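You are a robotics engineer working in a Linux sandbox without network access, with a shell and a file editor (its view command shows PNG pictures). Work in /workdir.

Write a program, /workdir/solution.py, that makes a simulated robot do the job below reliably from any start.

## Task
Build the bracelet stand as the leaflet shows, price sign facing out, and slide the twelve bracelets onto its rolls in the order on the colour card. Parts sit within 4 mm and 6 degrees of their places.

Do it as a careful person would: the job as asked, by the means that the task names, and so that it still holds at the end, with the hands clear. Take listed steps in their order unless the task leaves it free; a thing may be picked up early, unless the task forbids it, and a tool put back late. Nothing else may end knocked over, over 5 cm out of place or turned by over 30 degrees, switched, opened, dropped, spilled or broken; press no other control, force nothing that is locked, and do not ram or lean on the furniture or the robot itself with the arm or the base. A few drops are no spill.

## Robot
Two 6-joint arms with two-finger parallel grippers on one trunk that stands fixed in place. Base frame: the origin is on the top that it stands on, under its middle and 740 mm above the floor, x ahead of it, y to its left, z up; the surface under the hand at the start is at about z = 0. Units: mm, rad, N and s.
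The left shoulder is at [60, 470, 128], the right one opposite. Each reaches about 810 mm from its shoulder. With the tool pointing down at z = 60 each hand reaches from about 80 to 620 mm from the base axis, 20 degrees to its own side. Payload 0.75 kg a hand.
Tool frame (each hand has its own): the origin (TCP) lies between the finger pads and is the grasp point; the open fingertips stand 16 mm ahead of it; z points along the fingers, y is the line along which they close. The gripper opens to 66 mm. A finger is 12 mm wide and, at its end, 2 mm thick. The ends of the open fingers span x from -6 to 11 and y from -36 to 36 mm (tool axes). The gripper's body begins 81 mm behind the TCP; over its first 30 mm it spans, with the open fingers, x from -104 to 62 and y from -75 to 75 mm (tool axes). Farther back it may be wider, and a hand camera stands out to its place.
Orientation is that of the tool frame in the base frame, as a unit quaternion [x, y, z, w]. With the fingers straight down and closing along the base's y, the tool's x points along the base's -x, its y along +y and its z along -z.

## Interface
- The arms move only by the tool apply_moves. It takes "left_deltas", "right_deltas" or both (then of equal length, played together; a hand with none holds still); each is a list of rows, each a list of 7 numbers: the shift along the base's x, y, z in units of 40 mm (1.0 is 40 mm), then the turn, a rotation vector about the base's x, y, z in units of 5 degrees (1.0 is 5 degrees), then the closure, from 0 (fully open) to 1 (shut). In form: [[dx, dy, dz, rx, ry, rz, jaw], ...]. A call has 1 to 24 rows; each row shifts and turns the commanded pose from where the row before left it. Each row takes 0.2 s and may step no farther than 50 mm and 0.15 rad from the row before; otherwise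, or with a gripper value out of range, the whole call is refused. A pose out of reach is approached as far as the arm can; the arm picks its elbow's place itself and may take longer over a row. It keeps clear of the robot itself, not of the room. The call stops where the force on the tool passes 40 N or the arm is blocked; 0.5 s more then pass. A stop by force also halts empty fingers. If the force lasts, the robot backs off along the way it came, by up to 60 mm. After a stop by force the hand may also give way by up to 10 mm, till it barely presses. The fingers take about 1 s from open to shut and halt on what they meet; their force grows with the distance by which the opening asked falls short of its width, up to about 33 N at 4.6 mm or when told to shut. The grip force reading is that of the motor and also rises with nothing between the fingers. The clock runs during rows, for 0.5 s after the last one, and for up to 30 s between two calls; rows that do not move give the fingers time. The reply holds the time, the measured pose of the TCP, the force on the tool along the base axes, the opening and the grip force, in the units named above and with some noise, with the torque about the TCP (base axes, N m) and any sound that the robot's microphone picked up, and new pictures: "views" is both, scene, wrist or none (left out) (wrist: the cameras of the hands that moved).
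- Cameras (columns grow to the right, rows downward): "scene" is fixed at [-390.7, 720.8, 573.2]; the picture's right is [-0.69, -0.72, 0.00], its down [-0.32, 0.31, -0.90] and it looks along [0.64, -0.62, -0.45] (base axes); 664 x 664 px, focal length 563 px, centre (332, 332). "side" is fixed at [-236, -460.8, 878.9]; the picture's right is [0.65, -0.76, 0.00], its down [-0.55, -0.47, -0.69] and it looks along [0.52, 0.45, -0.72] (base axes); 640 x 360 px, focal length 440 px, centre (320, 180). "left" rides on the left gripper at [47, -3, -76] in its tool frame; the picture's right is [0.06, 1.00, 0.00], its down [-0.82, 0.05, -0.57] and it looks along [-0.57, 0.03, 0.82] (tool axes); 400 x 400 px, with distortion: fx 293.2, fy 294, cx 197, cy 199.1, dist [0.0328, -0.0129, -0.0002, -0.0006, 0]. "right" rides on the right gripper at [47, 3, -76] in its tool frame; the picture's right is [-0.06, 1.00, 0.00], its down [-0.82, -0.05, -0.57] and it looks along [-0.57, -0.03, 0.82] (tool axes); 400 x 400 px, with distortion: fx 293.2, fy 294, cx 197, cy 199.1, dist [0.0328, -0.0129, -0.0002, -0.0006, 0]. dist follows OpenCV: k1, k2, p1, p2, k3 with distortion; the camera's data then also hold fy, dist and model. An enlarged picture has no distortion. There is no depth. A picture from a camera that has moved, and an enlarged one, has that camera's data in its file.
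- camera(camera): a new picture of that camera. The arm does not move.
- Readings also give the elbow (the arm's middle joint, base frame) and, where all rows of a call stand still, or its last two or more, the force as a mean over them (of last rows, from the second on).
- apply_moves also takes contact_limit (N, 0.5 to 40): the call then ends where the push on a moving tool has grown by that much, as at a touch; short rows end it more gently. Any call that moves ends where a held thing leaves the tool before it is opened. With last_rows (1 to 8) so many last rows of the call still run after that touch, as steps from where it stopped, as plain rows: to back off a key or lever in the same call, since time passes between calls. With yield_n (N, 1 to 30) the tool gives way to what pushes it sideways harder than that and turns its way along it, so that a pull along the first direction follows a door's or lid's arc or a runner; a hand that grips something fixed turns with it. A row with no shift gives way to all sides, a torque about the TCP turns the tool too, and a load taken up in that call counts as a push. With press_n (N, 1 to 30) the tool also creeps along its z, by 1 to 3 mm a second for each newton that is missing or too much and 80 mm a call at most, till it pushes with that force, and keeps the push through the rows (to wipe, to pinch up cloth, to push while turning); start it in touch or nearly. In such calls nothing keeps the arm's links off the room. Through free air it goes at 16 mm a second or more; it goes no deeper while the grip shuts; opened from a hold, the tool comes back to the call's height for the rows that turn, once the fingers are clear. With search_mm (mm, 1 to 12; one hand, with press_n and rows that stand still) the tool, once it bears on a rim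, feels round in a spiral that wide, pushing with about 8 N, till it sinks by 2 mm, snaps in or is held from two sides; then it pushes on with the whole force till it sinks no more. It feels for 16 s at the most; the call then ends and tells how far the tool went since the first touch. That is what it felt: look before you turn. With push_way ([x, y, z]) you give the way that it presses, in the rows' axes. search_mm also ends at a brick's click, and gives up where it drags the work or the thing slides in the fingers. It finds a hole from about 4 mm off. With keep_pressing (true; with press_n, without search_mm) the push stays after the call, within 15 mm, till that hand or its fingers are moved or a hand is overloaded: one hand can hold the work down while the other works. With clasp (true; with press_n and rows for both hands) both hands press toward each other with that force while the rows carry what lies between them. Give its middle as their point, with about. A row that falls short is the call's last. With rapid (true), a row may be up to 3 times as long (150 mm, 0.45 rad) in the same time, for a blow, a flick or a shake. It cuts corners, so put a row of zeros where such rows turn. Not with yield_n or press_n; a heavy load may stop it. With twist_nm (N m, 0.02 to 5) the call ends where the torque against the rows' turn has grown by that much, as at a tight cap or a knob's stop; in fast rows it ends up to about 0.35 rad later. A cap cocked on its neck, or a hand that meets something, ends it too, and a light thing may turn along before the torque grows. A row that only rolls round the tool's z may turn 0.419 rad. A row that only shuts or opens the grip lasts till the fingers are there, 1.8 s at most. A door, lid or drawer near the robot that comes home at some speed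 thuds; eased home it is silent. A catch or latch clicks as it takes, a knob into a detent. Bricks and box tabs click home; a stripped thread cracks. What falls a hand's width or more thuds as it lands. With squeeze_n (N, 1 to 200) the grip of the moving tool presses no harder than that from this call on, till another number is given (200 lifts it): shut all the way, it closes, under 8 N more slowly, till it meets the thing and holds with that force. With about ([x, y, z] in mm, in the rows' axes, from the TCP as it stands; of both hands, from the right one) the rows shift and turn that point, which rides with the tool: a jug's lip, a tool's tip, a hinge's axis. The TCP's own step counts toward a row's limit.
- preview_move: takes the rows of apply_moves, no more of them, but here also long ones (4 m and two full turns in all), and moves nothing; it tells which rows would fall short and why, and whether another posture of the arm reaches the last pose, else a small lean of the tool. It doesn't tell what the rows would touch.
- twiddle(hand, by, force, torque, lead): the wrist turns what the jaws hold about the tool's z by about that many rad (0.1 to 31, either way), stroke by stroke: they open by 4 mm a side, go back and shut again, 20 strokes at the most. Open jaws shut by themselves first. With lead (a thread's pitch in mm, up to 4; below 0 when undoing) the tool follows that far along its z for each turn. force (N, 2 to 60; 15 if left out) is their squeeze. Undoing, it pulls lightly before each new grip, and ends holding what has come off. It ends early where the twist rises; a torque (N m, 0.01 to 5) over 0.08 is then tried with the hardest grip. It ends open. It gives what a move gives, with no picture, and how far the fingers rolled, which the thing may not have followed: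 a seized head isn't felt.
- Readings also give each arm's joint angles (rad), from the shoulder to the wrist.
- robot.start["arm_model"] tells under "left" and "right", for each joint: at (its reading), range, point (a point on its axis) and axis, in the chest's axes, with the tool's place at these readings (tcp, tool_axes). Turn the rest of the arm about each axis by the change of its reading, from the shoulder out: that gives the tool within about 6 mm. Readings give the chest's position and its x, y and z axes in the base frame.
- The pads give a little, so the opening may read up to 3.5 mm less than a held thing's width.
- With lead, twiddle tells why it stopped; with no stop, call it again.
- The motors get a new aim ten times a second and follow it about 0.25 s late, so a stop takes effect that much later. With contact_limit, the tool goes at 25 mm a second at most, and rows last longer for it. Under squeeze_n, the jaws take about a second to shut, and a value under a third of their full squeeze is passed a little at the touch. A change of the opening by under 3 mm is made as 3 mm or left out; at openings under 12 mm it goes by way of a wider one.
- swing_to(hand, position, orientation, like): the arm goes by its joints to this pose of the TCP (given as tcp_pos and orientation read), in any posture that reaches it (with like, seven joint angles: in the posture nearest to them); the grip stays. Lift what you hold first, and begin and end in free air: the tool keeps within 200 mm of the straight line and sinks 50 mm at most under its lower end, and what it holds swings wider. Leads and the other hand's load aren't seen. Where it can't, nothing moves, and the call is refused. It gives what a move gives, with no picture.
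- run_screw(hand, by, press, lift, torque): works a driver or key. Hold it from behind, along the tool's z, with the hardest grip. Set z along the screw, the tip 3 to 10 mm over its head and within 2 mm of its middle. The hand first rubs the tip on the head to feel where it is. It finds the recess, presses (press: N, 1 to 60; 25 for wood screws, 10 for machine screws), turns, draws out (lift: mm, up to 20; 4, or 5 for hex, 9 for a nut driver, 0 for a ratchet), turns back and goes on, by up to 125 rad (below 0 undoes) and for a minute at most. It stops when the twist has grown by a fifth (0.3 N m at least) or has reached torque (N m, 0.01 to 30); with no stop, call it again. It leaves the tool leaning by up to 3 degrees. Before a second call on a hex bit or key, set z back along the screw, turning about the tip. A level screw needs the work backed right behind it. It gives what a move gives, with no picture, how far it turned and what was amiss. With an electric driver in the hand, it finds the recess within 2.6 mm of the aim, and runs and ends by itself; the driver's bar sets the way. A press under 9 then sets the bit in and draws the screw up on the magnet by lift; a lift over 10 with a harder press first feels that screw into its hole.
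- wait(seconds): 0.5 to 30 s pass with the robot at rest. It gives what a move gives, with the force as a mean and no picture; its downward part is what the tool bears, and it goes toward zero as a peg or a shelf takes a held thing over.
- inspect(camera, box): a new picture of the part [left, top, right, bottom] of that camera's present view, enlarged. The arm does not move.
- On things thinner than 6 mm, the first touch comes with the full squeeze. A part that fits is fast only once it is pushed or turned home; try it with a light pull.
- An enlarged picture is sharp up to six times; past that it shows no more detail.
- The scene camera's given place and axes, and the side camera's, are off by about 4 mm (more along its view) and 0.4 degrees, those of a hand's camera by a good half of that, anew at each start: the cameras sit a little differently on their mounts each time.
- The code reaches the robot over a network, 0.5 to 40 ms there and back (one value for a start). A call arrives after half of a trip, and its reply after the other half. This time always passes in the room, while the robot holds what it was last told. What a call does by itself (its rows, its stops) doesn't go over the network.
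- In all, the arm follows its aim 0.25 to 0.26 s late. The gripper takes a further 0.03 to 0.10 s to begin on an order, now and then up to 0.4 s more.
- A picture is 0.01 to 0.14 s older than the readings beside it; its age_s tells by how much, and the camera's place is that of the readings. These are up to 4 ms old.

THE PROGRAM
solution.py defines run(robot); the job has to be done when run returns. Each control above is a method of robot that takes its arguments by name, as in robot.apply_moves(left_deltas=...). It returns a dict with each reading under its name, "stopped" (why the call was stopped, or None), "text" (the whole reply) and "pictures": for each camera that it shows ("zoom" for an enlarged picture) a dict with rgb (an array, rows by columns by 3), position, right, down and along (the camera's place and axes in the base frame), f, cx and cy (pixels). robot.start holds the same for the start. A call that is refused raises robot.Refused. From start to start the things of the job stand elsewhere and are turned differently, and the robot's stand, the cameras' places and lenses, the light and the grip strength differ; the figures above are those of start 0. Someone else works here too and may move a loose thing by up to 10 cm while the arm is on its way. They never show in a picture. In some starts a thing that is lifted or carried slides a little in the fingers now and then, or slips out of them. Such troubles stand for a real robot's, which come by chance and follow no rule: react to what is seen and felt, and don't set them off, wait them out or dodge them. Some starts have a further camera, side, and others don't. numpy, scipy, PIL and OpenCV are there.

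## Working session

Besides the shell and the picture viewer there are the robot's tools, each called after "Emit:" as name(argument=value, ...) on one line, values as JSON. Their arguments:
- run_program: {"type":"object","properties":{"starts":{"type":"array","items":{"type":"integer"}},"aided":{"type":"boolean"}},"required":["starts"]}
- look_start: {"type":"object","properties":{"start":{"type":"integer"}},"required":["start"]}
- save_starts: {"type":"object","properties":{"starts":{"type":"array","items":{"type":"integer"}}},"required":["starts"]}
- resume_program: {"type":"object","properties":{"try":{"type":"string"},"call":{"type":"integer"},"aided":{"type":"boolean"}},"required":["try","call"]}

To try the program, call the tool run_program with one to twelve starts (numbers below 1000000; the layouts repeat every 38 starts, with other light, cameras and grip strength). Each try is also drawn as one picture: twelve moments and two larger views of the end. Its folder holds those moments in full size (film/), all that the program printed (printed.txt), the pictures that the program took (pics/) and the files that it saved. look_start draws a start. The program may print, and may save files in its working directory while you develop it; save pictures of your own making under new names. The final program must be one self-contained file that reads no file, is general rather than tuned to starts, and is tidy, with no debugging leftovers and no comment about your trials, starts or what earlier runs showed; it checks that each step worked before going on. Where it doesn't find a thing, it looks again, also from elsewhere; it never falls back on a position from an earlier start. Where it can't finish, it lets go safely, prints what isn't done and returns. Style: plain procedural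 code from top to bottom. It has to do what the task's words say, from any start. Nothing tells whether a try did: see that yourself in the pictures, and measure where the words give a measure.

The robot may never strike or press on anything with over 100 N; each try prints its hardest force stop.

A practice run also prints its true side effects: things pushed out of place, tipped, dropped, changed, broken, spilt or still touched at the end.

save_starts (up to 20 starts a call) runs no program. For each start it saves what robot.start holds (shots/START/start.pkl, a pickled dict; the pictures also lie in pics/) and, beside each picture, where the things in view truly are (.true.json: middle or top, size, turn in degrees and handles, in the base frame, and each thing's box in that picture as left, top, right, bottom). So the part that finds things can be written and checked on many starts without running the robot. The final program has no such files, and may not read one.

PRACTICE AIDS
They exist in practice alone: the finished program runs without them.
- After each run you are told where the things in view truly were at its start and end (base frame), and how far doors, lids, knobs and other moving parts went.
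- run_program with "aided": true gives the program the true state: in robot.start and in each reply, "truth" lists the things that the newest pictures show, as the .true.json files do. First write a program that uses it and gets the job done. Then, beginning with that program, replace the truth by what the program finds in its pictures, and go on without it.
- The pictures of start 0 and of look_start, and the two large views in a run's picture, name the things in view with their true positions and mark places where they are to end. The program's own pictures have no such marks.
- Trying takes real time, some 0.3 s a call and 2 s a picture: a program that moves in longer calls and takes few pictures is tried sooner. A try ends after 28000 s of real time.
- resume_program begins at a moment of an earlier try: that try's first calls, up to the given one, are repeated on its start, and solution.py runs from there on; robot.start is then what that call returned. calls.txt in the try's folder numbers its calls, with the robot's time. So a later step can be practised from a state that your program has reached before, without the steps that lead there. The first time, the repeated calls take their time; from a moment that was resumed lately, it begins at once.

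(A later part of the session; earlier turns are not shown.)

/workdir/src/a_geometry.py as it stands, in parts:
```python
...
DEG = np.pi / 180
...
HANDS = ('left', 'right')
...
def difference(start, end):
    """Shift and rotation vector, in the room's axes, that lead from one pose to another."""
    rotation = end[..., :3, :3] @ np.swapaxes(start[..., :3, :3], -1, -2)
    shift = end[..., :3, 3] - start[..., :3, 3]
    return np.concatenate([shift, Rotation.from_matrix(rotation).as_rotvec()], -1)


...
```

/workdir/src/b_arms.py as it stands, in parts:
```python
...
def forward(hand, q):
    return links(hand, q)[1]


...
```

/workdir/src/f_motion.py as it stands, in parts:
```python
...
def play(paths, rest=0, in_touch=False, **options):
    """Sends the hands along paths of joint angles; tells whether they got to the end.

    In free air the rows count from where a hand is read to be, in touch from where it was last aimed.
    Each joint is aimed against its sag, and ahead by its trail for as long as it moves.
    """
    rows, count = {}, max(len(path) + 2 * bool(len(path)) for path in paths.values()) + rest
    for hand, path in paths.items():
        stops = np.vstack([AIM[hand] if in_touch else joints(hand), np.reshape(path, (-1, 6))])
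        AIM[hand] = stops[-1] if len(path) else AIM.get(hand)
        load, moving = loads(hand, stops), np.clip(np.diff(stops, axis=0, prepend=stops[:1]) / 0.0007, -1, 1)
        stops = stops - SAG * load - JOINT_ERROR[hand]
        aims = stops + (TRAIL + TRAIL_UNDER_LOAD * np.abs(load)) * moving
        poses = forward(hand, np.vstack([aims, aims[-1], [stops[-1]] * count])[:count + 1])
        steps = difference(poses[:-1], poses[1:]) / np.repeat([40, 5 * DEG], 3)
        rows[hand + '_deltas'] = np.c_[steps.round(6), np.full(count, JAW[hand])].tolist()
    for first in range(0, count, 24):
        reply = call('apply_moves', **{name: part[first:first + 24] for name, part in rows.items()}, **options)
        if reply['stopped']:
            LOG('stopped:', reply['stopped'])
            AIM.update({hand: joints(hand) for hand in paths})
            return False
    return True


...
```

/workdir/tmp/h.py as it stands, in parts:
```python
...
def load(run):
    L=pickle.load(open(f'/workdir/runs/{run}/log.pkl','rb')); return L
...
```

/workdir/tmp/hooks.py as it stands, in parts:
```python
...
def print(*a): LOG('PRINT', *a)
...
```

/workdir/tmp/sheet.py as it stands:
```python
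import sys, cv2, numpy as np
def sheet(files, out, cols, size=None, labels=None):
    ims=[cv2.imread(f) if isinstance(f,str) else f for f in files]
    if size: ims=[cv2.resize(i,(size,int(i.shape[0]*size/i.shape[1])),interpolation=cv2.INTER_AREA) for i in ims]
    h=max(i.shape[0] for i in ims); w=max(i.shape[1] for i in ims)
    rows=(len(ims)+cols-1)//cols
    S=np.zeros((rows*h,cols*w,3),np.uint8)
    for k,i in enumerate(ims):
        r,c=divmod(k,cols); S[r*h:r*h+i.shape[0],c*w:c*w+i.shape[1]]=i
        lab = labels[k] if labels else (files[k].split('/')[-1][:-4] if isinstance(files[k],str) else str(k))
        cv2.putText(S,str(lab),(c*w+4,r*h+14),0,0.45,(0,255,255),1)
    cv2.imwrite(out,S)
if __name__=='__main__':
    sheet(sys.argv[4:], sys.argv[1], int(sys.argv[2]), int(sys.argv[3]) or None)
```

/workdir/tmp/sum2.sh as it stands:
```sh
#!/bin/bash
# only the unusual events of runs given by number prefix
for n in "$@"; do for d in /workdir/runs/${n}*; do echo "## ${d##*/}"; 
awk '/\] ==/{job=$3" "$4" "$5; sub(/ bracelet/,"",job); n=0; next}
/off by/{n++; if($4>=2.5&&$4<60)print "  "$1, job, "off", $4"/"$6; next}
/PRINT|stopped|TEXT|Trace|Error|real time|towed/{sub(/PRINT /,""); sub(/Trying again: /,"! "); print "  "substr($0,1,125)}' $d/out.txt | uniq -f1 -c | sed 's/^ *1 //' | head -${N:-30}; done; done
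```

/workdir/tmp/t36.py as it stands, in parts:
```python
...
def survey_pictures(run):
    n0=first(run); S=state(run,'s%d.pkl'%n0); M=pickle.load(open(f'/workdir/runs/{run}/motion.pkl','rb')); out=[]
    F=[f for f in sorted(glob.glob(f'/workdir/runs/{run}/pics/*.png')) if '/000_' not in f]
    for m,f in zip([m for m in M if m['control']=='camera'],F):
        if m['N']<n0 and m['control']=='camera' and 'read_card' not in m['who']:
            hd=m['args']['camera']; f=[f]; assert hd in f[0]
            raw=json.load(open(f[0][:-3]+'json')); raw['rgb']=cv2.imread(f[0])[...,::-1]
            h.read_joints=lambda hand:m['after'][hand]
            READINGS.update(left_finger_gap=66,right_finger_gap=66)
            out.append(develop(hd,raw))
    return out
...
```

Emit:
run_program(starts=[76,78,84,85,87,89,90,93,94,92])

```text
start 76: the program ran to its end; ended at 2353 s after 1030 calls; force stops 0; side effects: none; picture: runs/034_start76/film.png
truly, at the start (base frame, mm): weighted stand base middle [547.0, 102.0, 15.0], turned 96.0 degrees; short oak post middle [443.0, 362.0, 57.0], turned -71.0 degrees; velvet roll middle [395.0, -150.0, 21.0], turned -90.0 degrees; studded bracelet middle [540.0, 421.0, 10.0], turned -75.0 degrees; studded bracelet middle [104.0, 121.0, 10.0], turned -16.0 degrees; studded bracelet middle [362.0, 84.0, 10.0], turned -116.0 degrees; studded bracelet middle [153.0, 4.0, 10.0], turned 39.0 degrees; studded bracelet middle [396.0, -26.0, 10.0], turned 106.0 degrees; studded bracelet middle [142.0, -96.0, 10.0], turned -134.0 degrees; tall oak post middle [421.0, 422.0, 95.0], turned -71.0 degrees; velvet roll middle [477.0, -220.0, 21.0], turned -102.0 degrees; studded bracelet middle [285.0, 483.0, 10.0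], turned 23.0 degrees; studded bracelet middle [341.0, 188.0, 10.0], turned 167.0 degrees; studded bracelet middle [255.0, 398.0, 10.0], turned -154.0 degrees; studded bracelet middle [382.0, -313.0, 10.0], turned -17.0 degrees; studded bracelet middle [254.0, -341.0, 10.0], turned 164.0 degrees
truly, at the end (base frame, mm): weighted stand base middle [347.0, 151.0, 15.0], turned 111.0 degrees; short oak post middle [380.0, 163.0, 61.0], turned 21.0 degrees; velvet roll middle [286.0, 128.0, 191.0], turned -69.0 degrees; studded bracelet middle [269.0, 173.0, 184.0], turned 111.0 degrees; studded bracelet middle [260.0, 196.0, 184.0], turned 111.0 degrees; studded bracelet middle [276.0, 154.0, 184.0], turned 111.0 degrees; studded bracelet middle [312.0, 61.0, 184.0], turned -69.0 degrees; studded bracelet middle [296.0, 102.0, 184.0], turned -68.0 degrees; studded bracelet middle [304.0, 82.0, 184.0], turned -68.0 degrees; tall oak post middle [286.0, 128.0, 99.0], turned 21.0 degrees; velvet roll middle [380.0, 164.0, 116.0], turned -69.0 degrees; studded bracelet middle [370.0, 190.0, 109.0], turned 112.0 degrees; studded bracelet middle [355.0, 230.0, 109.0], turned -69.0 degrees; studded bracelet middle [363.0, 210.0, 109.0], turned 111.0 degrees; studded bracelet middle [390.0, 138.0, 109.0], turned -69.0 degrees; studded bracelet middle [405.0, 98.0, 109.0], turned -70.0 degrees

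start 78: the program ran to its end; ended at 1835 s after 804 calls; force stops 0; side effects: none; picture: runs/034_start78/film.png
truly, at the start (base frame, mm): weighted stand base middle [419.0, -17.0, 15.0], turned 177.0 degrees; short oak post middle [399.0, 148.0, 57.0], turned -73.0 degrees; velvet roll middle [375.0, -318.0, 21.0], turned -89.0 degrees; studded bracelet middle [381.0, 293.0, 10.0], turned 28.0 degrees; studded bracelet middle [318.0, 444.0, 10.0], turned 122.0 degrees; studded bracelet middle [236.0, 62.0, 10.0], turned -139.0 degrees; studded bracelet middle [256.0, -430.0, 10.0], turned -99.0 degrees; studded bracelet middle [145.0, -237.0, 10.0], turned 176.0 degrees; studded bracelet middle [354.0, -194.0, 10.0], turned 27.0 degrees; tall oak post middle [380.0, 209.0, 95.0], turned -73.0 degrees; velvet roll middle [459.0, -307.0, 21.0], turned 105.0 degrees; studded bracelet middle [500.0, 281.0, 10.0], turned 144.0 degrees; studded bracelet middle [536.0, 367.0, 10.0], turned -37.0 degrees; studded bracelet middle [87.0, 271.0, 10.0], turned -85.0 degrees; studded bracelet middle [142.0, -319.0, 10.0], turned 81.0 degrees; studded bracelet middle [223.0, -49.0, 10.0], turned 100.0 degrees
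truly, at the end (base frame, mm): weighted stand base middle [363.0, -15.0, 15.0], turned 146.0 degrees; short oak post middle [383.0, 14.0, 61.0], turned -124.0 degrees; velvet roll middle [383.0, 14.0, 116.0], turned -34.0 degrees; studded bracelet middle [287.0, -41.0, 184.0], turned 146.0 degrees; studded bracelet middle [267.0, -28.0, 184.0], turned 146.0 degrees; studded bracelet middle [304.0, -53.0, 184.0], turned 146.0 degrees; studded bracelet middle [386.0, -109.0, 184.0], turned -33.0 degrees; studded bracelet middle [352.0, -85.0, 184.0], turned -34.0 degrees; studded bracelet middle [369.0, -97.0, 184.0], turned -34.0 degrees; tall oak post middle [328.0, -69.0, 99.0], turned -34.0 degrees; velvet roll middle [327.0, -69.0, 191.0], turned 146.0 degrees; studded bracelet middle [360.0, 30.0, 109.0], turned 146.0 degrees; studded bracelet middle [325.0, 53.0, 109.0], turned 146.0 degrees; studded bracelet middle [343.0, 41.0, 109.0], turned 146.0 degrees; studded bracelet middle [407.0, -2.0, 109.0], turned -34.0 degrees; studded bracelet middle [443.0, -26.0, 109.0], turned -34.0 degrees

start 84: the program ran to its end; ended at 1511 s after 688 calls; force stops 0; side effects: none; picture: runs/034_start84/film.png
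truly, at the start (base frame, mm): weighted stand base middle [366.0, -28.0, 15.0], turned -85.0 degrees; short oak post middle [539.0, 221.0, 57.0], turned -75.0 degrees; velvet roll middle [369.0, -234.0, 21.0], turned -89.0 degrees; studded bracelet middle [387.0, 276.0, 10.0], turned 70.0 degrees; studded bracelet middle [388.0, 398.0, 10.0], turned 148.0 degrees; studded bracelet middle [179.0, 184.0, 10.0], turned -8.0 degrees; studded bracelet middle [290.0, -235.0, 32.0], turned -90.0 degrees; studded bracelet middle [178.0, -275.0, 10.0], turned -122.0 degrees; studded bracelet middle [140.0, -162.0, 10.0], turned -127.0 degrees; tall oak post middle [522.0, 283.0, 95.0], turned -75.0 degrees; velvet roll middle [451.0, -250.0, 21.0], turned -87.0 degrees; studded bracelet middle [478.0, 119.0, 10.0], turned -60.0 degrees; studded bracelet middle [382.0, 152.0, 10.0], turned -5.0 degrees; studded bracelet middle [191.0, 304.0, 10.0], turned -149.0 degrees; studded bracelet middle [251.0, -392.0, 10.0], turned 121.0 degrees; studded bracelet middle [411.0, -437.0, 10.0], turned -16.0 degrees
truly, at the end (base frame, mm): weighted stand base middle [366.0, -28.0, 15.0], turned -85.0 degrees; short oak post middle [331.0, -31.0, 61.0], turned -175.0 degrees; velvet roll middle [331.0, -30.0, 116.0], turned -85.0 degrees; studded bracelet middle [325.0, 41.0, 109.0], turned 95.0 degrees; studded bracelet middle [327.0, 20.0, 109.0], turned 95.0 degrees; studded bracelet middle [329.0, -4.0, 109.0], turned 95.0 degrees; studded bracelet middle [334.0, -57.0, 109.0], turned -85.0 degrees; studded bracelet middle [336.0, -80.0, 109.0], turned -86.0 degrees; studded bracelet middle [338.0, -103.0, 109.0], turned -86.0 degrees; tall oak post middle [431.0, -22.0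, 99.0], turned -175.0 degrees; velvet roll middle [430.0, -22.0, 191.0], turned -85.0 degrees; studded bracelet middle [424.0, 50.0, 184.0], turned 96.0 degrees; studded bracelet middle [426.0, 27.0, 184.0], turned 95.0 degrees; studded bracelet middle [428.0, 6.0, 184.0], turned 96.0 degrees; studded bracelet middle [433.0, -51.0, 184.0], turned -85.0 degrees; studded bracelet middle [435.0, -72.0, 184.0], turned -85.0 degrees

start 85: the program ran to its end; ended at 1733 s after 763 calls; force stops 0; side effects: none; picture: runs/034_start85/film.png
truly, at the start (base frame, mm): weighted stand base middle [345.0, 50.0, 15.0], turned -90.0 degrees; short oak post middle [408.0, 319.0, 57.0], turned -87.0 degrees; velvet roll middle [359.0, -162.0, 21.0], turned -90.0 degrees; studded bracelet middle [137.0, 327.0, 10.0], turned -113.0 degrees; studded bracelet middle [393.0, 181.0, 10.0], turned -161.0 degrees; studded bracelet middle [159.0, 83.0, 28.0], turned 54.0 degrees; studded bracelet middle [261.0, -187.0, 32.0], turned -93.0 degrees; studded bracelet middle [139.0, -31.0, 10.0], turned 46.0 degrees; studded bracelet middle [79.0, -241.0, 10.0], turned -119.0 degrees; tall oak post middle [405.0, 383.0, 95.0], turned -87.0 degrees; velvet roll middle [420.0, -200.0, 21.0], turned -90.0 degrees; studded bracelet middle [324.0, 281.0, 10.0], turned 135.0 degrees; studded bracelet middle [328.0, 356.0, 10.0], turned -142.0 degrees; studded bracelet middle [217.0, 506.0, 10.0], turned 34.0 degrees; studded bracelet middle [129.0, -124.0, 10.0], turned -15.0 degrees; studded bracelet middle [292.0, -56.0, 10.0], turned 33.0 degrees
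truly, at the end (base frame, mm): weighted stand base middle [345.0, 50.0, 15.0], turned -90.0 degrees; short oak post middle [310.0, 50.0, 61.0], turned -180.0 degrees; velvet roll middle [410.0, 50.0, 191.0], turned -89.0 degrees; studded bracelet middle [310.0, 122.0, 109.0], turned 90.0 degrees; studded bracelet middle [310.0, 100.0, 109.0], turned 90.0 degrees; studded bracelet middle [310.0, 78.0, 109.0], turned 90.0 degrees; studded bracelet middle [310.0, 22.0, 109.0], turned -90.0 degrees; studded bracelet middle [310.0, 1.0, 109.0], turned -88.0 degrees; studded bracelet middle [310.0, -23.0, 109.0], turned -91.0 degrees; tall oak post middle [410.0, 50.0, 99.0], turned 90.0 degrees; velvet roll middle [310.0, 50.0, 116.0], turned -90.0 degrees; studded bracelet middle [409.0, 121.0, 184.0], turned 90.0 degrees; studded bracelet middle [409.0, 100.0, 184.0], turned 91.0 degrees; studded bracelet middle [410.0, 79.0, 184.0], turned 91.0 degrees; studded bracelet middle [410.0, 22.0, 184.0], turned -90.0 degrees; studded bracelet middle [410.0, 0.0, 184.0], turned -90.0 degrees

start 87: the program ran to its end; ended at 1823 s after 782 calls; force stops 0; side effects: none; picture: runs/034_start87/film.png
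truly, at the start (base frame, mm): weighted stand base middle [481.0, 22.0, 15.0], turned 180.0 degrees; short oak post middle [474.0, 197.0, 57.0], turned -110.0 degrees; velvet roll middle [395.0, -250.0, 21.0], turned -90.0 degrees; studded bracelet middle [554.0, 387.0, 10.0], turned 80.0 degrees; studded bracelet middle [470.0, 420.0, 10.0], turned 92.0 degrees; studded bracelet middle [387.0, 188.0, 10.0], turned -118.0 degrees; studded bracelet middle [358.0, 35.0, 10.0], turned -95.0 degrees; studded bracelet middle [189.0, -326.0, 10.0], turned -173.0 degrees; studded bracelet middle [299.0, -188.0, 28.0], turned 176.0 degrees; tall oak post middle [496.0, 257.0, 95.0], turned -110.0 degrees; velvet roll middle [483.0, -307.0, 21.0], turned -77.0 degrees; studded bracelet middle [236.0, 415.0, 10.0], turned -155.0 degrees; studded bracelet middle [378.0, 353.0, 10.0], turned -111.0 degrees; studded bracelet middle [184.0, 273.0, 10.0], turned -122.0 degrees; studded bracelet middle [132.0, -240.0, 32.0], turned -122.0 degrees; studded bracelet middle [303.0, -407.0, 10.0], turned -77.0 degrees
truly, at the end (base frame, mm): weighted stand base middle [360.0, 11.0, 15.0], turned 134.0 degrees; short oak post middle [385.0, 36.0, 61.0], turned 134.0 degrees; velvet roll middle [385.0, 35.0, 116.0], turned -46.0 degrees; studded bracelet middle [279.0, 2.0, 184.0], turned 134.0 degrees; studded bracelet middle [263.0, 19.0, 184.0], turned 134.0 degrees; studded bracelet middle [294.0, -13.0, 184.0], turned 134.0 degrees; studded bracelet middle [364.0, -87.0, 184.0], turned -47.0 degrees; studded bracelet middle [332.0, -54.0, 184.0], turned -46.0 degrees; studded bracelet middle [347.0, -70.0, 184.0], turned -46.0 degrees; tall oak post middle [313.0, -33.0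, 99.0], turned -136.0 degrees; velvet roll middle [313.0, -33.0, 191.0], turned 134.0 degrees; studded bracelet middle [367.0, 55.0, 109.0], turned 134.0 degrees; studded bracelet middle [335.0, 87.0, 109.0], turned 134.0 degrees; studded bracelet middle [351.0, 71.0, 109.0], turned 135.0 degrees; studded bracelet middle [405.0, 15.0, 109.0], turned 135.0 degrees; studded bracelet middle [435.0, -16.0, 109.0], turned -46.0 degrees

start 89: the program ran to its end; ended at 1741 s after 786 calls; force stops 0; side effects: none; picture: runs/034_start89/film.png
truly, at the start (base frame, mm): weighted stand base middle [395.0, 100.0, 15.0], turned -90.0 degrees; short oak post middle [490.0, 318.0, 57.0], turned -90.0 degrees; velvet roll middle [395.0, -150.0, 21.0], turned -90.0 degrees; studded bracelet middle [304.0, 530.0, 10.0], turned -124.0 degrees; studded bracelet middle [531.0, 470.0, 10.0], turned 72.0 degrees; studded bracelet middle [397.0, 253.0, 10.0], turned 109.0 degrees; studded bracelet middle [470.0, -13.0, 10.0], turned 94.0 degrees; studded bracelet middle [366.0, -321.0, 10.0], turned 137.0 degrees; studded bracelet middle [326.0, -25.0, 10.0], turned -150.0 degrees; tall oak post middle [490.0, 382.0, 95.0], turned -90.0 degrees; velvet roll middle [469.0, -201.0, 21.0], turned -80.0 degrees; studded bracelet middle [574.0, 276.0, 10.0], turned 102.0 degrees; studded bracelet middle [395.0, 345.0, 10.0], turned 59.0 degrees; studded bracelet middle [163.0, 217.0, 10.0], turned -73.0 degrees; studded bracelet middle [190.0, -287.0, 10.0], turned 56.0 degrees; studded bracelet middle [182.0, -88.0, 10.0], turned 179.0 degrees
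truly, at the end (base frame, mm): weighted stand base middle [395.0, 100.0, 15.0], turned -90.0 degrees; short oak post middle [360.0, 100.0, 61.0], turned 180.0 degrees; velvet roll middle [460.0, 100.0, 191.0], turned -90.0 degrees; studded bracelet middle [360.0, 170.0, 109.0], turned 90.0 degrees; studded bracelet middle [460.0, 29.0, 184.0], turned 90.0 degrees; studded bracelet middle [360.0, 127.0, 109.0], turned 90.0 degrees; studded bracelet middle [360.0, 72.0, 109.0], turned -90.0 degrees; studded bracelet middle [360.0, 50.0, 109.0], turned -89.0 degrees; studded bracelet middle [360.0, 28.0, 109.0], turned -90.0 degrees; tall oak post middle [460.0, 100.0, 99.0], turned -90.0 degrees; velvet roll middle [360.0, 100.0, 116.0], turned -90.0 degrees; studded bracelet middle [460.0, 173.0, 184.0], turned 90.0 degrees; studded bracelet middle [460.0, 150.0, 184.0], turned 90.0 degrees; studded bracelet middle [460.0, 128.0, 184.0], turned 90.0 degrees; studded bracelet middle [460.0, 73.0, 184.0], turned -90.0 degrees; studded bracelet middle [460.0, 52.0, 184.0], turned -89.0 degrees

start 90: the program ran to its end; ended at 1728 s after 762 calls; force stops 0; side effects: none; picture: runs/034_start90/film.png
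truly, at the start (base frame, mm): weighted stand base middle [395.0, 0.0, 15.0], turned -90.0 degrees; short oak post middle [507.0, 237.0, 57.0], turned -93.0 degrees; velvet roll middle [395.0, -250.0, 21.0], turned -90.0 degrees; studded bracelet middle [393.0, 133.0, 10.0], turned -10.0 degrees; studded bracelet middle [340.0, 419.0, 10.0], turned 67.0 degrees; studded bracelet middle [264.0, 118.0, 10.0], turned 8.0 degrees; studded bracelet middle [290.0, -235.0, 32.0], turned -90.0 degrees; studded bracelet middle [113.0, -279.0, 10.0], turned -2.0 degrees; studded bracelet middle [544.0, -85.0, 10.0], turned 38.0 degrees; tall oak post middle [511.0, 301.0, 95.0], turned -93.0 degrees; velvet roll middle [480.0, -257.0, 21.0], turned -93.0 degrees; studded bracelet middle [395.0, 262.0, 10.0], turned 142.0 degrees; studded bracelet middle [577.0, 79.0, 10.0], turned 178.0 degrees; studded bracelet middle [196.0, 203.0, 10.0], turned 22.0 degrees; studded bracelet middle [314.0, -422.0, 10.0], turned 13.0 degrees; studded bracelet middle [331.0, -126.0, 10.0], turned 14.0 degrees
truly, at the end (base frame, mm): weighted stand base middle [395.0, 0.0, 15.0], turned -90.0 degrees; short oak post middle [360.0, 0.0, 61.0], turned 180.0 degrees; velvet roll middle [360.0, 0.0, 116.0], turned 90.0 degrees; studded bracelet middle [360.0, 72.0, 109.0], turned 90.0 degrees; studded bracelet middle [360.0, 50.0, 109.0], turned 90.0 degrees; studded bracelet middle [360.0, 28.0, 109.0], turned 90.0 degrees; studded bracelet middle [360.0, -28.0, 109.0], turned 90.0 degrees; studded bracelet middle [360.0, -49.0, 109.0], turned -90.0 degrees; studded bracelet middle [460.0, 50.0, 184.0], turned 90.0 degrees; tall oak post middle [460.0, 0.0, 99.0], turned -90.0 degrees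; velvet roll middle [460.0, 0.0, 191.0], turned -90.0 degrees; studded bracelet middle [459.0, 72.0, 184.0], turned 90.0 degrees; studded bracelet middle [360.0, -72.0, 109.0], turned -90.0 degrees; studded bracelet middle [460.0, 28.0, 184.0], turned 90.0 degrees; studded bracelet middle [460.0, -28.0, 184.0], turned -90.0 degrees; studded bracelet middle [460.0, -50.0, 184.0], turned -90.0 degrees

start 93: the simulator could not run this start; take another

start 94: the simulator could not run this start; take another

start 92: the program ran to its end; ended at 1796 s after 808 calls; force stops 0; side effects: none; picture: runs/034_start92/film.png
truly, at the start (base frame, mm): weighted stand base middle [395.0, 0.0, 15.0], turned -90.0 degrees; short oak post middle [448.0, 273.0, 57.0], turned -92.0 degrees; velvet roll middle [395.0, -250.0, 21.0], turned -90.0 degrees; studded bracelet middle [178.0, 254.0, 10.0], turned -35.0 degrees; studded bracelet middle [368.0, 344.0, 10.0], turned 148.0 degrees; studded bracelet middle [471.0, 157.0, 10.0], turned 169.0 degrees; studded bracelet middle [332.0, -104.0, 10.0], turned -97.0 degrees; studded bracelet middle [327.0, -390.0, 10.0], turned 26.0 degrees; studded bracelet middle [229.0, -226.0, 10.0], turned 11.0 degrees; tall oak post middle [451.0, 337.0, 95.0], turned -92.0 degrees; velvet roll middle [482.0, -256.0, 21.0], turned -89.0 degrees; studded bracelet middle [368.0, 103.0, 10.0], turned 152.0 degrees; studded bracelet middle [211.0, 75.0, 10.0], turned -116.0 degrees; studded bracelet middle [168.0, 369.0, 10.0], turned -130.0 degrees; studded bracelet middle [155.0, -308.0, 10.0], turned 15.0 degrees; studded bracelet middle [430.0, -115.0, 10.0], turned 9.0 degrees
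truly, at the end (base frame, mm): weighted stand base middle [395.0, 0.0, 15.0], turned -90.0 degrees; short oak post middle [360.0, 0.0, 61.0], turned 180.0 degrees; velvet roll middle [360.0, 0.0, 116.0], turned -90.0 degrees; studded bracelet middle [360.0, 72.0, 109.0], turned 90.0 degrees; studded bracelet middle [360.0, 50.0, 109.0], turned 90.0 degrees; studded bracelet middle [360.0, 29.0, 109.0], turned 90.0 degrees; studded bracelet middle [360.0, -27.0, 109.0], turned -90.0 degrees; studded bracelet middle [360.0, -49.0, 109.0], turned -91.0 degrees; studded bracelet middle [360.0, -72.0, 109.0], turned -90.0 degrees; tall oak post middle [460.0, 0.0, 99.0], turned -89.0 degrees; velvet roll middle [460.0, 0.0, 191.0], turned -89.0 degrees; studded bracelet middle [459.0, 72.0, 184.0], turned -89.0 degrees; studded bracelet middle [459.0, 49.0, 184.0], turned 91.0 degrees; studded bracelet middle [460.0, 28.0, 184.0], turned 91.0 degrees; studded bracelet middle [461.0, -29.0, 184.0], turned -89.0 degrees; studded bracelet middle [461.0, -50.0, 184.0], turned -89.0 degrees
```

```bash
cd /workdir; N=30 tmp/sum2.sh 034; grep -h "hemmed" runs/034*/out.txt | cut -c1-100
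```

```text
## 034_start76
  [60] Moving the yellow bracelet to a handier spot.
  [80] Moving the purple bracelet to a handier spot.
  [116]    towed [346.82 148.52 110.89] [338.15 141.73 108.97] [11.9, -0.8, -0.2] 58.6
  [119] Looking for the base
      3   [163] Moving the roll to a handier spot.
  [357] ! the orange bracelet is not where it was
  [615] green -28 off 3.0/0.5
  [690] yellow 28 off 2.7/1.0
  [727] yellow 28 off 3.0/2.6
  [958] Moving the sign to a handier spot.
  [1028] The stand is built.
  [1030] real time 2360 cpu 276
## 034_start78
  [60] Moving the orange bracelet to a handier spot.
  [82] Moving the teal bracelet to a handier spot.
  [110]    towed [362.55 -16.18 146.93] [349.96  -6.45 151.78] [7.7, -1.3, -0.8] 58.6
  [113] Looking for the base
  [122] Moving the sign to a handier spot.
  [664] red -72 off 5.3/1.4
  [740] Moving the sign to a handier spot.
  [802] The stand is built.
  [804] real time 2126 cpu 249
## 034_start84
  [449] green -28 off 2.7/0.9
  [686] The stand is built.
  [688] real time 1926 cpu 215
## 034_start85
  [63] Moving the teal bracelet to a handier spot.
  [578] teal 50 off 3.2/0.2
  [690] orange 72 off 2.7/1.2
  [761] The stand is built.
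  [763] real time 2051 cpu 228
## 034_start87
  [60] Moving the red bracelet to a handier spot.
  [80] Moving the orange bracelet to a handier spot.
  [100] ! the fingers met something beside the base
  [103] Looking for the base
  [118]    towed [359.04  11.29 133.06] [345.28  21.1  135.62] [13.2, 6.8, 1.1] 28.6
  [121] Looking for the base
  [165] short post  off 3.0/0.6
  [718] Moving the sign to a handier spot.
  [780] The stand is built.
  [782] real time 2180 cpu 284
## 034_start89
  [65] Moving the red bracelet to a handier spot.
  [396] Moving the roll to a handier spot.
  [526] yellow 28 off 2.5/2.6
  [655] Moving the orange bracelet to a handier spot.
  [721] Moving the sign to a handier spot.
  [784] The stand is built.
  [786] real time 2034 cpu 223
## 034_start90
  [62] Moving the purple bracelet to a handier spot.
  [84] Moving the teal bracelet to a handier spot.
  [108] Moving the purple bracelet to a handier spot.
  [614] teal 50 off 2.6/2.2
  [760] The stand is built.
  [762] real time 2039 cpu 221
## 034_start92
  [62] Moving the red bracelet to a handier spot.
  [83] Moving the teal bracelet to a handier spot.
  [110] Moving the red bracelet to a handier spot.
      2   [177] ! the roll is not where it was
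  [183] Looking for the roll
  [288] red 28 off 3.7/2.0
  [741] Moving the sign to a handier spot.
  [806] The stand is built.
  [808] real time 2011 cpu 214
## 034_start93
  [68]    towed [366.65 -83.58  33.97] [353.58 -71.48  37.43] [7.7, -8.1, 1.1] 28.7
  [71] Looking for the base
  [85]    towed [364.68 -82.99  33.01] [348.81 -72.29  33.6 ] [8.7, -5.2, 1.1] 58.7
  [88] Looking for the base
  [100]    towed [362.16 -83.66  35.72] [351.22 -75.21  37.94] [10.1, 2.8, -0.4] 28.6
  [103] Looking for the base
  [116]    towed [354.26 -66.45  35.65] [358.6  -63.53  36.72] [4.4, -10.9, -0.1] 58.6
  [119] Looking for the base
## 034_start94
  [60] Moving the red bracelet to a handier spot.
  [81] Moving the orange bracelet to a handier spot.
  [105] Moving the teal bracelet to a handier spot.
  [126] Moving the red bracelet to a handier spot.
  [167]    towed [328.16  72.56 105.99] [306.6   61.28 101.29] [16.9, -4.0, 7.6] 58.8
  [170] Looking for the base
  [184]    towed [305.45  -7.07 132.  ] [306.11  -9.09 131.58] [5.3, 11.6, -0.4] 28.8
  [187] Looking for the base
  [192] Moving the red bracelet to a handier spot.
  [327] yellow -28 off 4.4/1.5
  [465] green 50 off 2.6/0.6
[115] hemmed in sign [599.05 -30.71] 6.547495523947489 inf
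[60] hemmed in teal bracelet [291.83 -50.42] 1.6315588899413709 inf
[61] hemmed in red bracelet [471.7  -10.26] 2.466806830630363 inf
[60] hemmed in purple bracelet [577.63  85.18] 3.4636865259703487 inf
[80] hemmed in teal bracelet [ 329.06 -122.9 ] 1.6761719840671176 6.2691845606973455
[106] hemmed in purple bracelet [541.48 -78.82] 3.263368742696286 inf
[59] hemmed in red bracelet [ 331.01 -105.44] 1.6738887764777495 inf
[81] hemmed in teal bracelet [ 427.62 -115.06] 1.812763704972376 inf
[105] hemmed in red bracelet [368.31 101.26] 1.7661392519697214 inf
[190] hemmed in red bracelet [138.78  -1.36] 2.1569765007693156 inf
```

```bash
cd /workdir; for s in 93 94; do ls -la --time-style=full-iso runs/034_start$s | grep -v "v0\|v1\| s[0-9]" ; ls -lt --time-style=full-iso runs/034_start$s | head -3; tail -12 runs/034_start$s/out.txt | cut -c1-160; done; df -h /workdir | tail -1; du -sh runs; free -m
```

```text
total 3832
drwxr-xr-x  4 agent agent   4096 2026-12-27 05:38:46.816261440 +0000 .
drwxr-xr-x 82 agent agent   4096 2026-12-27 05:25:03.388222075 +0000 ..
drwxr-xr-x  2 agent agent  36864 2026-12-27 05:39:02.292262180 +0000 .link
-rw-r--r--  1 agent agent  38706 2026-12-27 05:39:00.964262117 +0000 out.txt
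drwxr-xr-x  2 agent agent  12288 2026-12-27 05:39:01.773921917 +0000 pics
-rw-r--r--  1 agent agent      0 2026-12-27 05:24:45.096253230 +0000 printed.txt
-rw-r--r--  1 agent agent 103781 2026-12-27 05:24:44.730909075 +0000 solution.py
total 3784
drwxr-xr-x 2 agent agent  12288 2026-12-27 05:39:01.773921917 +0000 pics
-rw-r--r-- 1 agent agent  38706 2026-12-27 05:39:00.964262117 +0000 out.txt
[545]    refit yellow bracelet [ 1.49 -0.73 -0.5   0.12 -0.17  0.51] share 0.80 paint 0.97 doubt 0.30
[545]    view 92 bracelet
[547]    camera [ 0.39  1.57  0.3   0.47 -0.31 -0.01] share 1.00 doubt 0.63 1
[550]    camera [ 0.57 -0.16 -0.62  0.21  0.18  0.16] share 0.96 doubt 0.44 1
[550]    refit yellow bracelet [-1.06  2.03 -0.34 -0.03  0.03  0.23] share 0.86 paint 0.79 doubt 0.36
[550]    refit yellow bracelet [-1.06  2.07 -0.36  0.42  0.22  0.2 ] share 0.85 paint 0.81 doubt 0.36
[551]    view 93 measure
[551]    view 94 measure
[553]    settle [ 0.7 -0.7 -0. ] [ 0.1 -0.1  0.2]
[554]    slid 100.66666666666667 [ 0.57  0.61 -0.67]
[555]    slid 89.33333333333333 [ 0.91 -0.19 -0.03]
[556]    slid 78.0 [-1.26 -0.2  -0.27]
total 3764
drwxr-xr-x  4 agent agent   4096 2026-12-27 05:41:08.500268214 +0000 .
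drwxr-xr-x 82 agent agent   4096 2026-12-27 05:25:03.388222075 +0000 ..
drwxr-xr-x  2 agent agent  36864 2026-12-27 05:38:54.852261825 +0000 .link
-rw-r--r--  1 agent agent  36592 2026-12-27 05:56:31.636312345 +0000 out.txt
drwxr-xr-x  2 agent agent  12288 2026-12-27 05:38:54.758365833 +0000 pics
-rw-r--r--  1 agent agent      0 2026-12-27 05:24:55.381374726 +0000 printed.txt
-rw-r--r--  1 agent agent 103781 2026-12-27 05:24:55.012646226 +0000 solution.py
total 3716
-rw-r--r-- 1 agent agent  36592 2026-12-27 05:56:31.636312345 +0000 out.txt
-rw-r--r-- 1 agent agent  36805 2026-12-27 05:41:28.756269182 +0000 v096_locate.jpg
[605]    view 93 measure
[605]    off by 0.7 mm 0.5 deg
[605] == roll 
[607]    refit roll [-0.28  0.08  0.6   0.01  0.19  0.15] share 1.00 paint 0.76 doubt 0.37
[607]    view 94 locate
[607]    votes [ 0.    0.   -0.27 -0.35]
[610]    refit roll [ 1.52 -4.13  0.4  -0.48  0.14  0.18] share 0.98 paint 0.95 doubt 0.42
[610]    view 95 locate
[610]    votes [ 0.    0.   -0.27  0.  ]
[613]    refit roll [-0.66  0.14 -1.94  0.24 -0.17 -0.37] share 0.97 paint 0.93 doubt 0.39
[613]    view 96 locate
[613]    votes [ 0.    0.   -0.27 -0.35]
/dev/vda        252G  6.8G   75G   9% /
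5.2G	runs
               total        used        free      shared  buff/cache   available
Mem:            3984         370        3213          13         638        3614
Swap:              0           0           0
```

View /workdir/runs/034_start78/film.png

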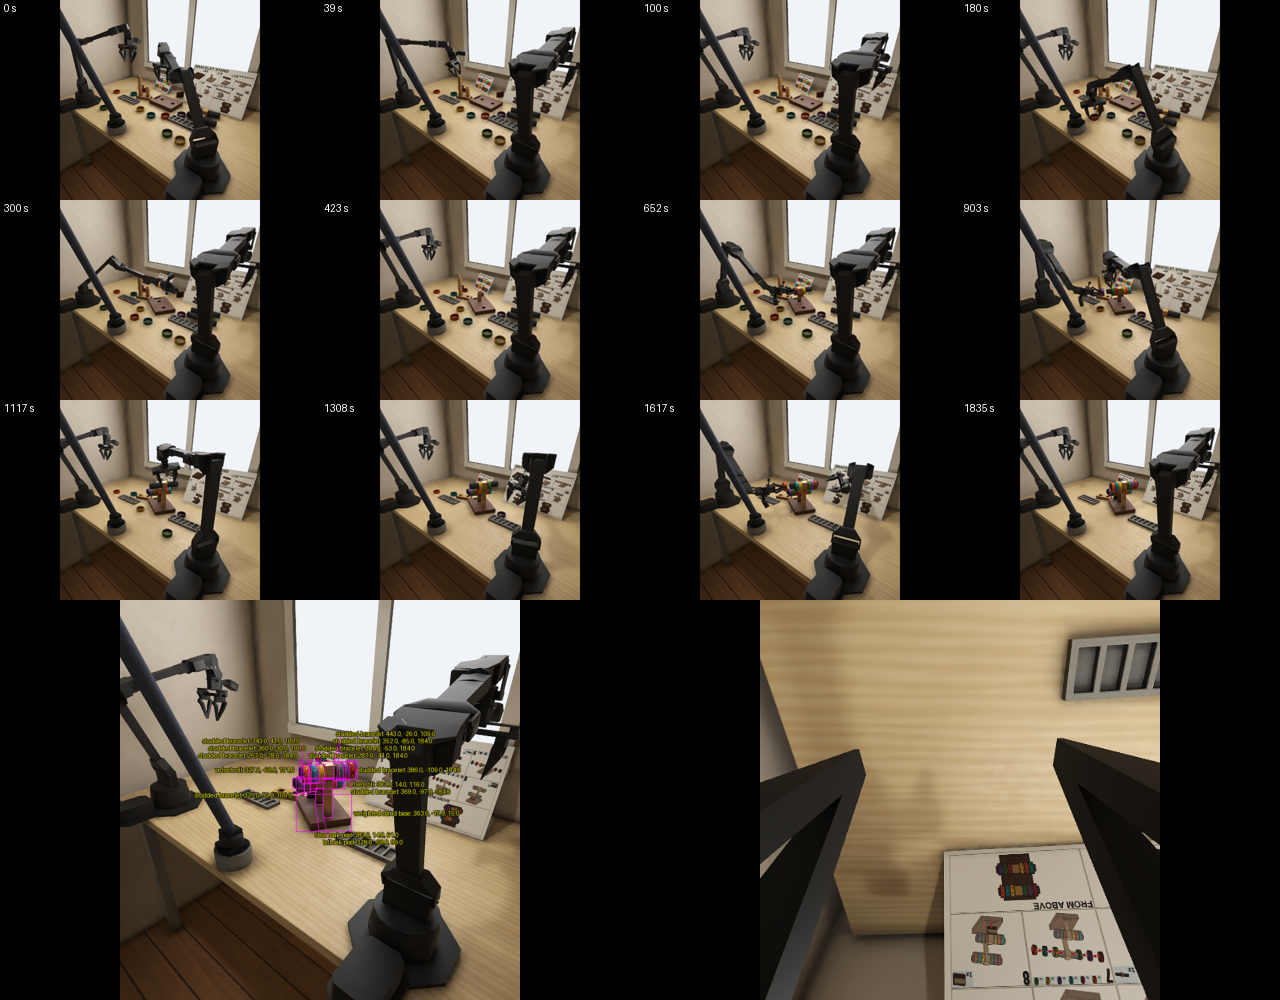

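```bash
cd /workdir; ls runs/034_start76/pics | tail -4; cat > tmp/ends.py <<'E'
import sys,glob,os,cv2,numpy as np
# last two enlarged pictures of each run
tiles=[]
for d in sorted(glob.glob('/workdir/runs/%s*'%sys.argv[1])):
    fs=sorted(glob.glob(d+'/pics/*.png'),key=lambda f:int(os.path.basename(f).split('_')[0]))
    for f in fs[-2:]:
        im=cv2.resize(cv2.imread(f),(380,380),interpolation=cv2.INTER_AREA)
        cv2.putText(im,d.split('_')[-1],(4,16),0,.6,(0,255,255),2); tiles.append(im)
while len(tiles)%4: tiles.append(tiles[0]*0)
cv2.imwrite('/workdir/tmp/o.png',np.vstack([np.hstack(tiles[i:i+4]) for i in range(0,len(tiles),4)]))
E
mv runs/034_start93 runs/x034_93; mv runs/034_start94 runs/x034_94; python3 tmp/ends.py 034
```

```text
991_zoom.json
991_zoom.png
994_zoom.json
994_zoom.png
```

View /workdir/tmp/o.png

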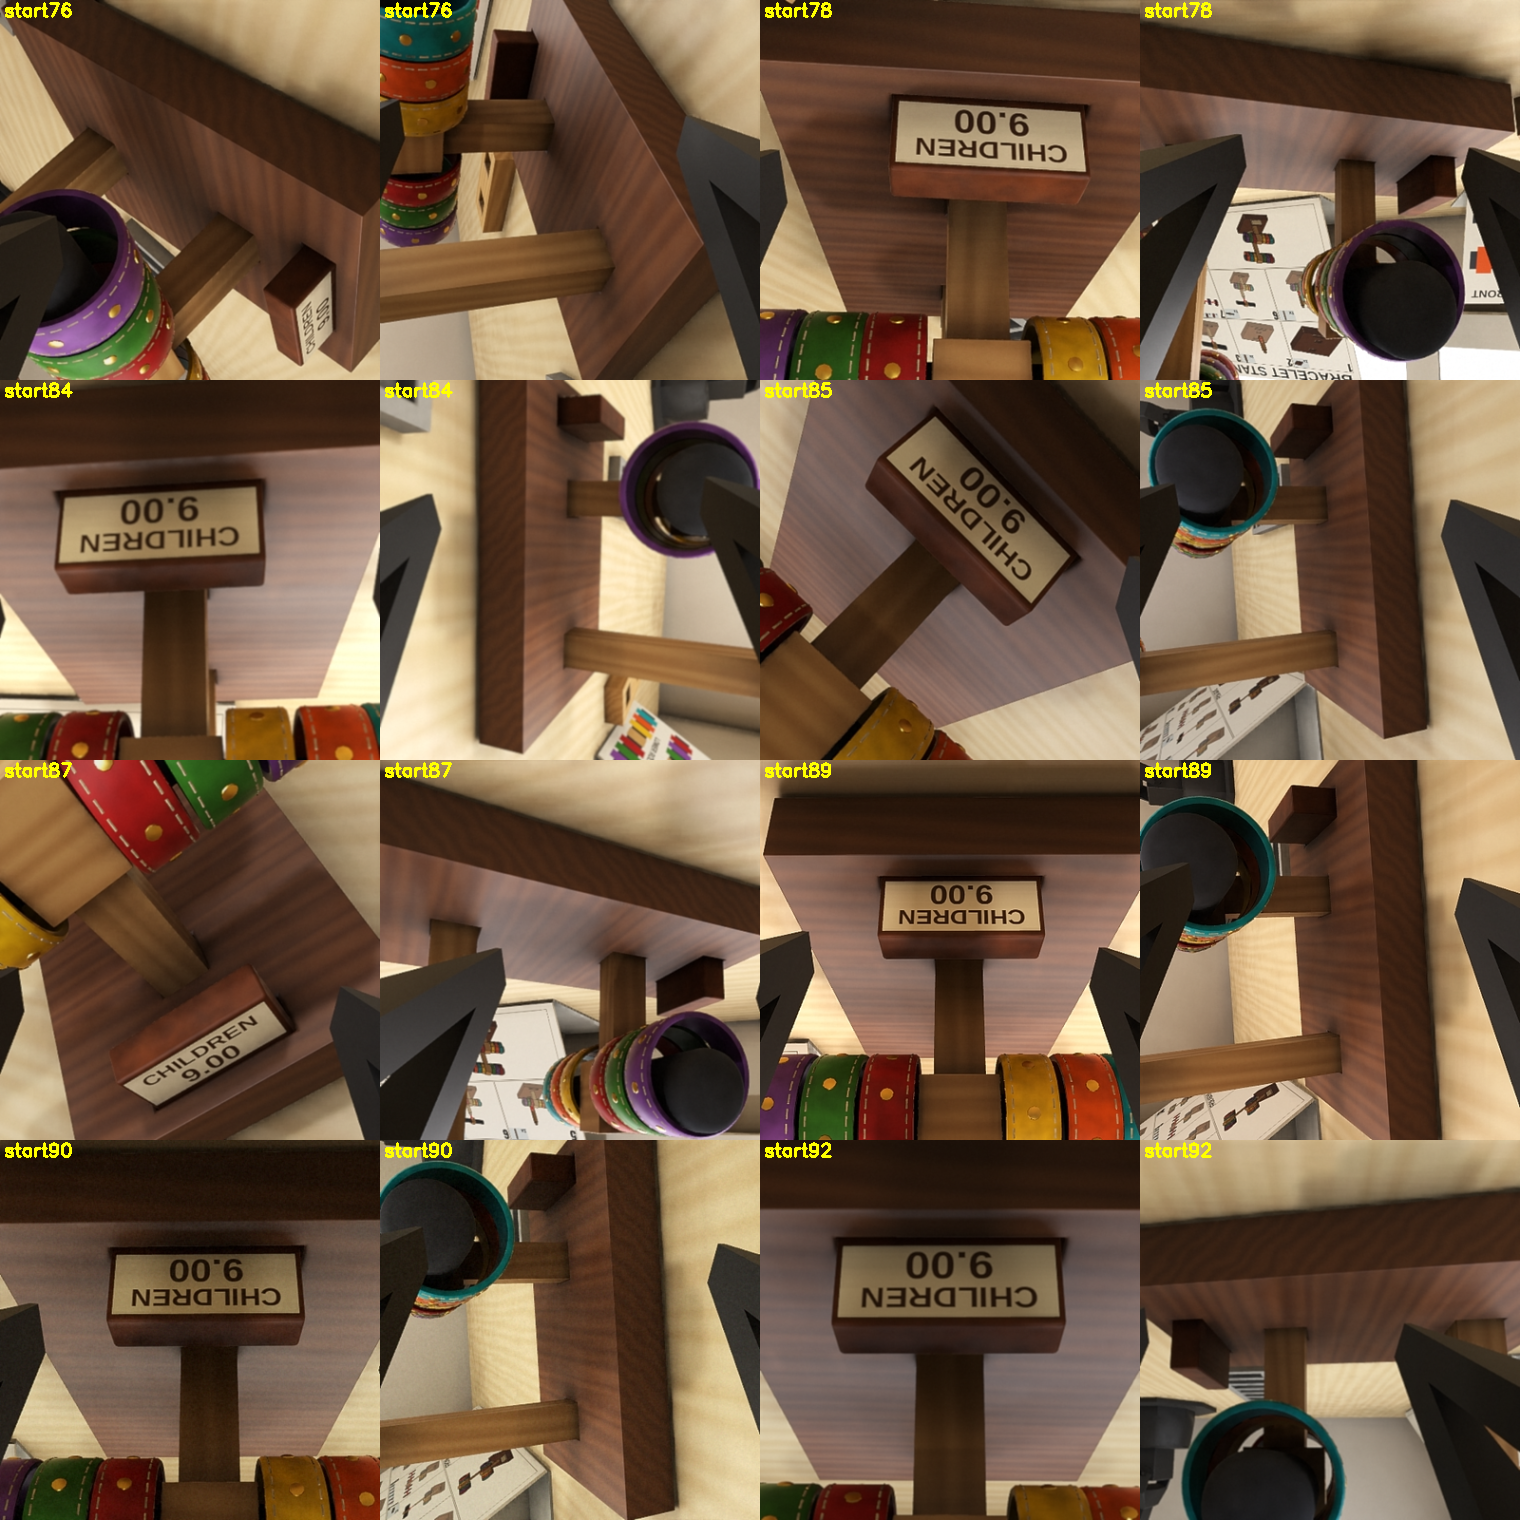

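```bash
cd /workdir; ls runs/034_start76 | grep -v "^v[0-9]\|^s[0-9]"; sed -n '/^\[16[0-9]\]/,/^\[240\]/p' runs/034_start76/out.txt | grep -v "view\|camera\|refit\|settle" | cut -c1-120 | head -40; cat > tmp/t43.py <<'E'
from h import *
for run,n in (('034_start78',110),('034_start87',118)):
    M=pickle.load(open(f'/workdir/runs/{run}/motion.pkl','rb'))
    for m in M:
        if n-4<=m['N']<=n+1 and m['control']=='apply_moves':
            h=[h for h in HANDS if h+'_deltas' in m['args']][0]
            d=np.array(m['args'][h+'_deltas'])
            print(m['N'],m['who'][-3:],len(d),'cmd',(d[:,:3].sum(0)*40).round(1),(d[:,3:6].sum(0)*5).round(1),'got',(difference(forward(h,m['before'][h]),forward(h,m['after'][h]))/np.repeat([1,DEG],3)).round(1),m['force'][h])
E
cd tmp; python3 t43.py
```

```text
aligns.pkl
calls.txt
film
film.png
motion.pkl
out.txt
pics
printed.txt
solution.py
state.pkl
[161]    votes [ 0.   -0.35 -0.25  0.  ]
[163]    votes [ 0.    0.   -0.3  -0.35]
[163] PRINT Moving the roll to a handier spot.
[169]    at grasp [ 0.84 -0.64  1.02] dislike 0.0
[170]    gripped 41.2 33.2
[183]    off by 485.7 mm 73.8 deg
[185]    votes [ 0.    0.   -0.31  0.  ]
[188]    votes [ 0.   0.  -0.3  0. ]
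[191]    votes [ 0.    0.   -0.3  -0.35]
[191] PRINT Moving the roll to a handier spot.
[196]    at grasp [0.2  0.59 0.67] dislike 0.0
[197]    gripped 41.2 33.5
[210]    off by 457.7 mm 82.1 deg
[212]    votes [ 0.   0.  -0.3  0. ]
[215]    votes [ 0.    0.   -0.29 -0.35]
[217]    votes [ 0.   -0.35 -0.27  0.  ]
[217] PRINT Moving the roll to a handier spot.
[222]    at grasp [-0.17 -0.22  0.96] dislike 0.0
[223]    gripped 41.2 32.9
[236]    off by 446.2 mm 87.9 deg
[238]    votes [ 0.   0.  -0.3  0. ]
[241]    votes [ 0.    0.   -0.29  0.  ]
[243]    votes [ 0.   -0.35 -0.25  0.  ]
[251]    at grasp [-1.15  0.43 -1.95] dislike 2.0
[252]    gripped 35.1 32.5
[262]    votes [ 0.   -0.35 -0.23  0.  ]
[267]    lower [-0.69  0.49  0.2   0.16  0.04 -0.06] [0.0, 0.6, -1.8]
[268]    lower [-0.58  0.74 -0.5  -0.18 -0.01 -0.09] [-0.6, 2.0, -1.7]
[269]    lower [ 0.38 -0.04 -0.4   0.15  0.02  0.06] [0.8, -0.1, -2.6]
[270]    lower [-0.56 -0.14 -0.16 -0.09  0.04 -0.25] [0.9, -1.0, -1.8]
[271]    lower [ 0.47  0.14 -1.06  0.13 -0.19  0.23] [-0.9, 0.0, -2.4]
[280]    votes [ 0.   -0.3   0.   -0.35]
[280]    off by 0.8 mm 1.7 deg
[280] == yellow bracelet -28
[288]    at grasp [-1.98  0.03 -1.  ] dislike 0.1111111111111111
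[289]    gripped 56.0 11.9
[296]    slid 100.66666666666667 [-1.01  0.08 -0.57]
[297]    slid 89.33333333333333 [-0.3   1.19 -1.63]
[298]    slid 78.0 [ 0.2  -0.06  1.78]
[307]    votes [ 0.   -0.29 -0.59  0.  ]
106 ['take', 'move', 'play'] 3 cmd [ 0.9 -0.7 -4.5] [-0.1 -0.1 -0.2] got [ 1.4 -2.2 -4.4 -0.  -0.5 -0.4] [-1.0, -1.1, -1.8]
107 ['take', 'set_jaw', 'play'] 4 cmd [0. 0. 0.] [0. 0. 0.] got [-0.2  0.1  0.1  0.  -0.  -0. ] [1.0, 1.4, 0.5]
108 ['leave', 'move', 'play'] 3 cmd [0. 0. 0.] [0. 0. 0.] got [0. 0. 0. 0. 0. 0.] [1.6, 0.6, 0.6]
109 ['tow', 'move', 'play'] 17 cmd [-94.1  38.1  -0.8] [  0.5   2.  -24.9] got [-71.7  28.    0.1   0.1   0.1 -27.3] [8.9, 3.8, 0.3]
110 ['tow', 'move', 'play'] 5 cmd [-17.5   7.8  -0. ] [0.  0.1 0. ] got [-10.8   5.4   0.1  -0.    0.3  -2.5] [7.7, -1.3, -0.8]
111 ['ease', 'move', 'play'] 6 cmd [ 28.5 -12.1   0.2] [ 0.  -0.5 -4.8] got [ 0.2 -0.6 -0.3 -0.1  0.1  0.1] [-1.0, -1.5, -0.5]
114 ['take', 'move', 'play'] 4 cmd [ 0.4 -0.9 -5.8] [-0.  -0.1  0.2] got [-0.9 -2.9 -7.8 -0.4 -0.   0.4] [1.0, 1.6, -0.4]
115 ['take', 'set_jaw', 'play'] 4 cmd [0. 0. 0.] [0. 0. 0.] got [-0.4  1.7  1.3  0.2  0.   0. ] [-2.9, -2.4, -0.5]
116 ['leave', 'move', 'play'] 3 cmd [0. 0. 0.] [0. 0. 0.] got [ 0.  -0.   0.   0.1 -0.1  0. ] [-3.1, -4.3, 0.7]
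117 ['tow', 'move', 'play'] 17 cmd [-102.4    4.6   -2. ] [  1.1   1.6 -24.6] got [-80.7  -2.4   0.7   0.8  -0.5 -25. ] [12.2, 7.8, 0.3]
118 ['tow', 'move', 'play'] 5 cmd [-17.1   5.4  -0.1] [0.  0.1 0. ] got [-10.1   1.6   0.3   0.    0.2  -2.2] [13.2, 6.8, 1.1]
119 ['ease', 'move', 'play'] 6 cmd [ 28.2 -10.4   0.8] [ 0.1 -1.1 -2.6] got [ 0.  -0.2  0.1 -0.2  0.1  0. ] [0.5, 1.2, 0.3]
```

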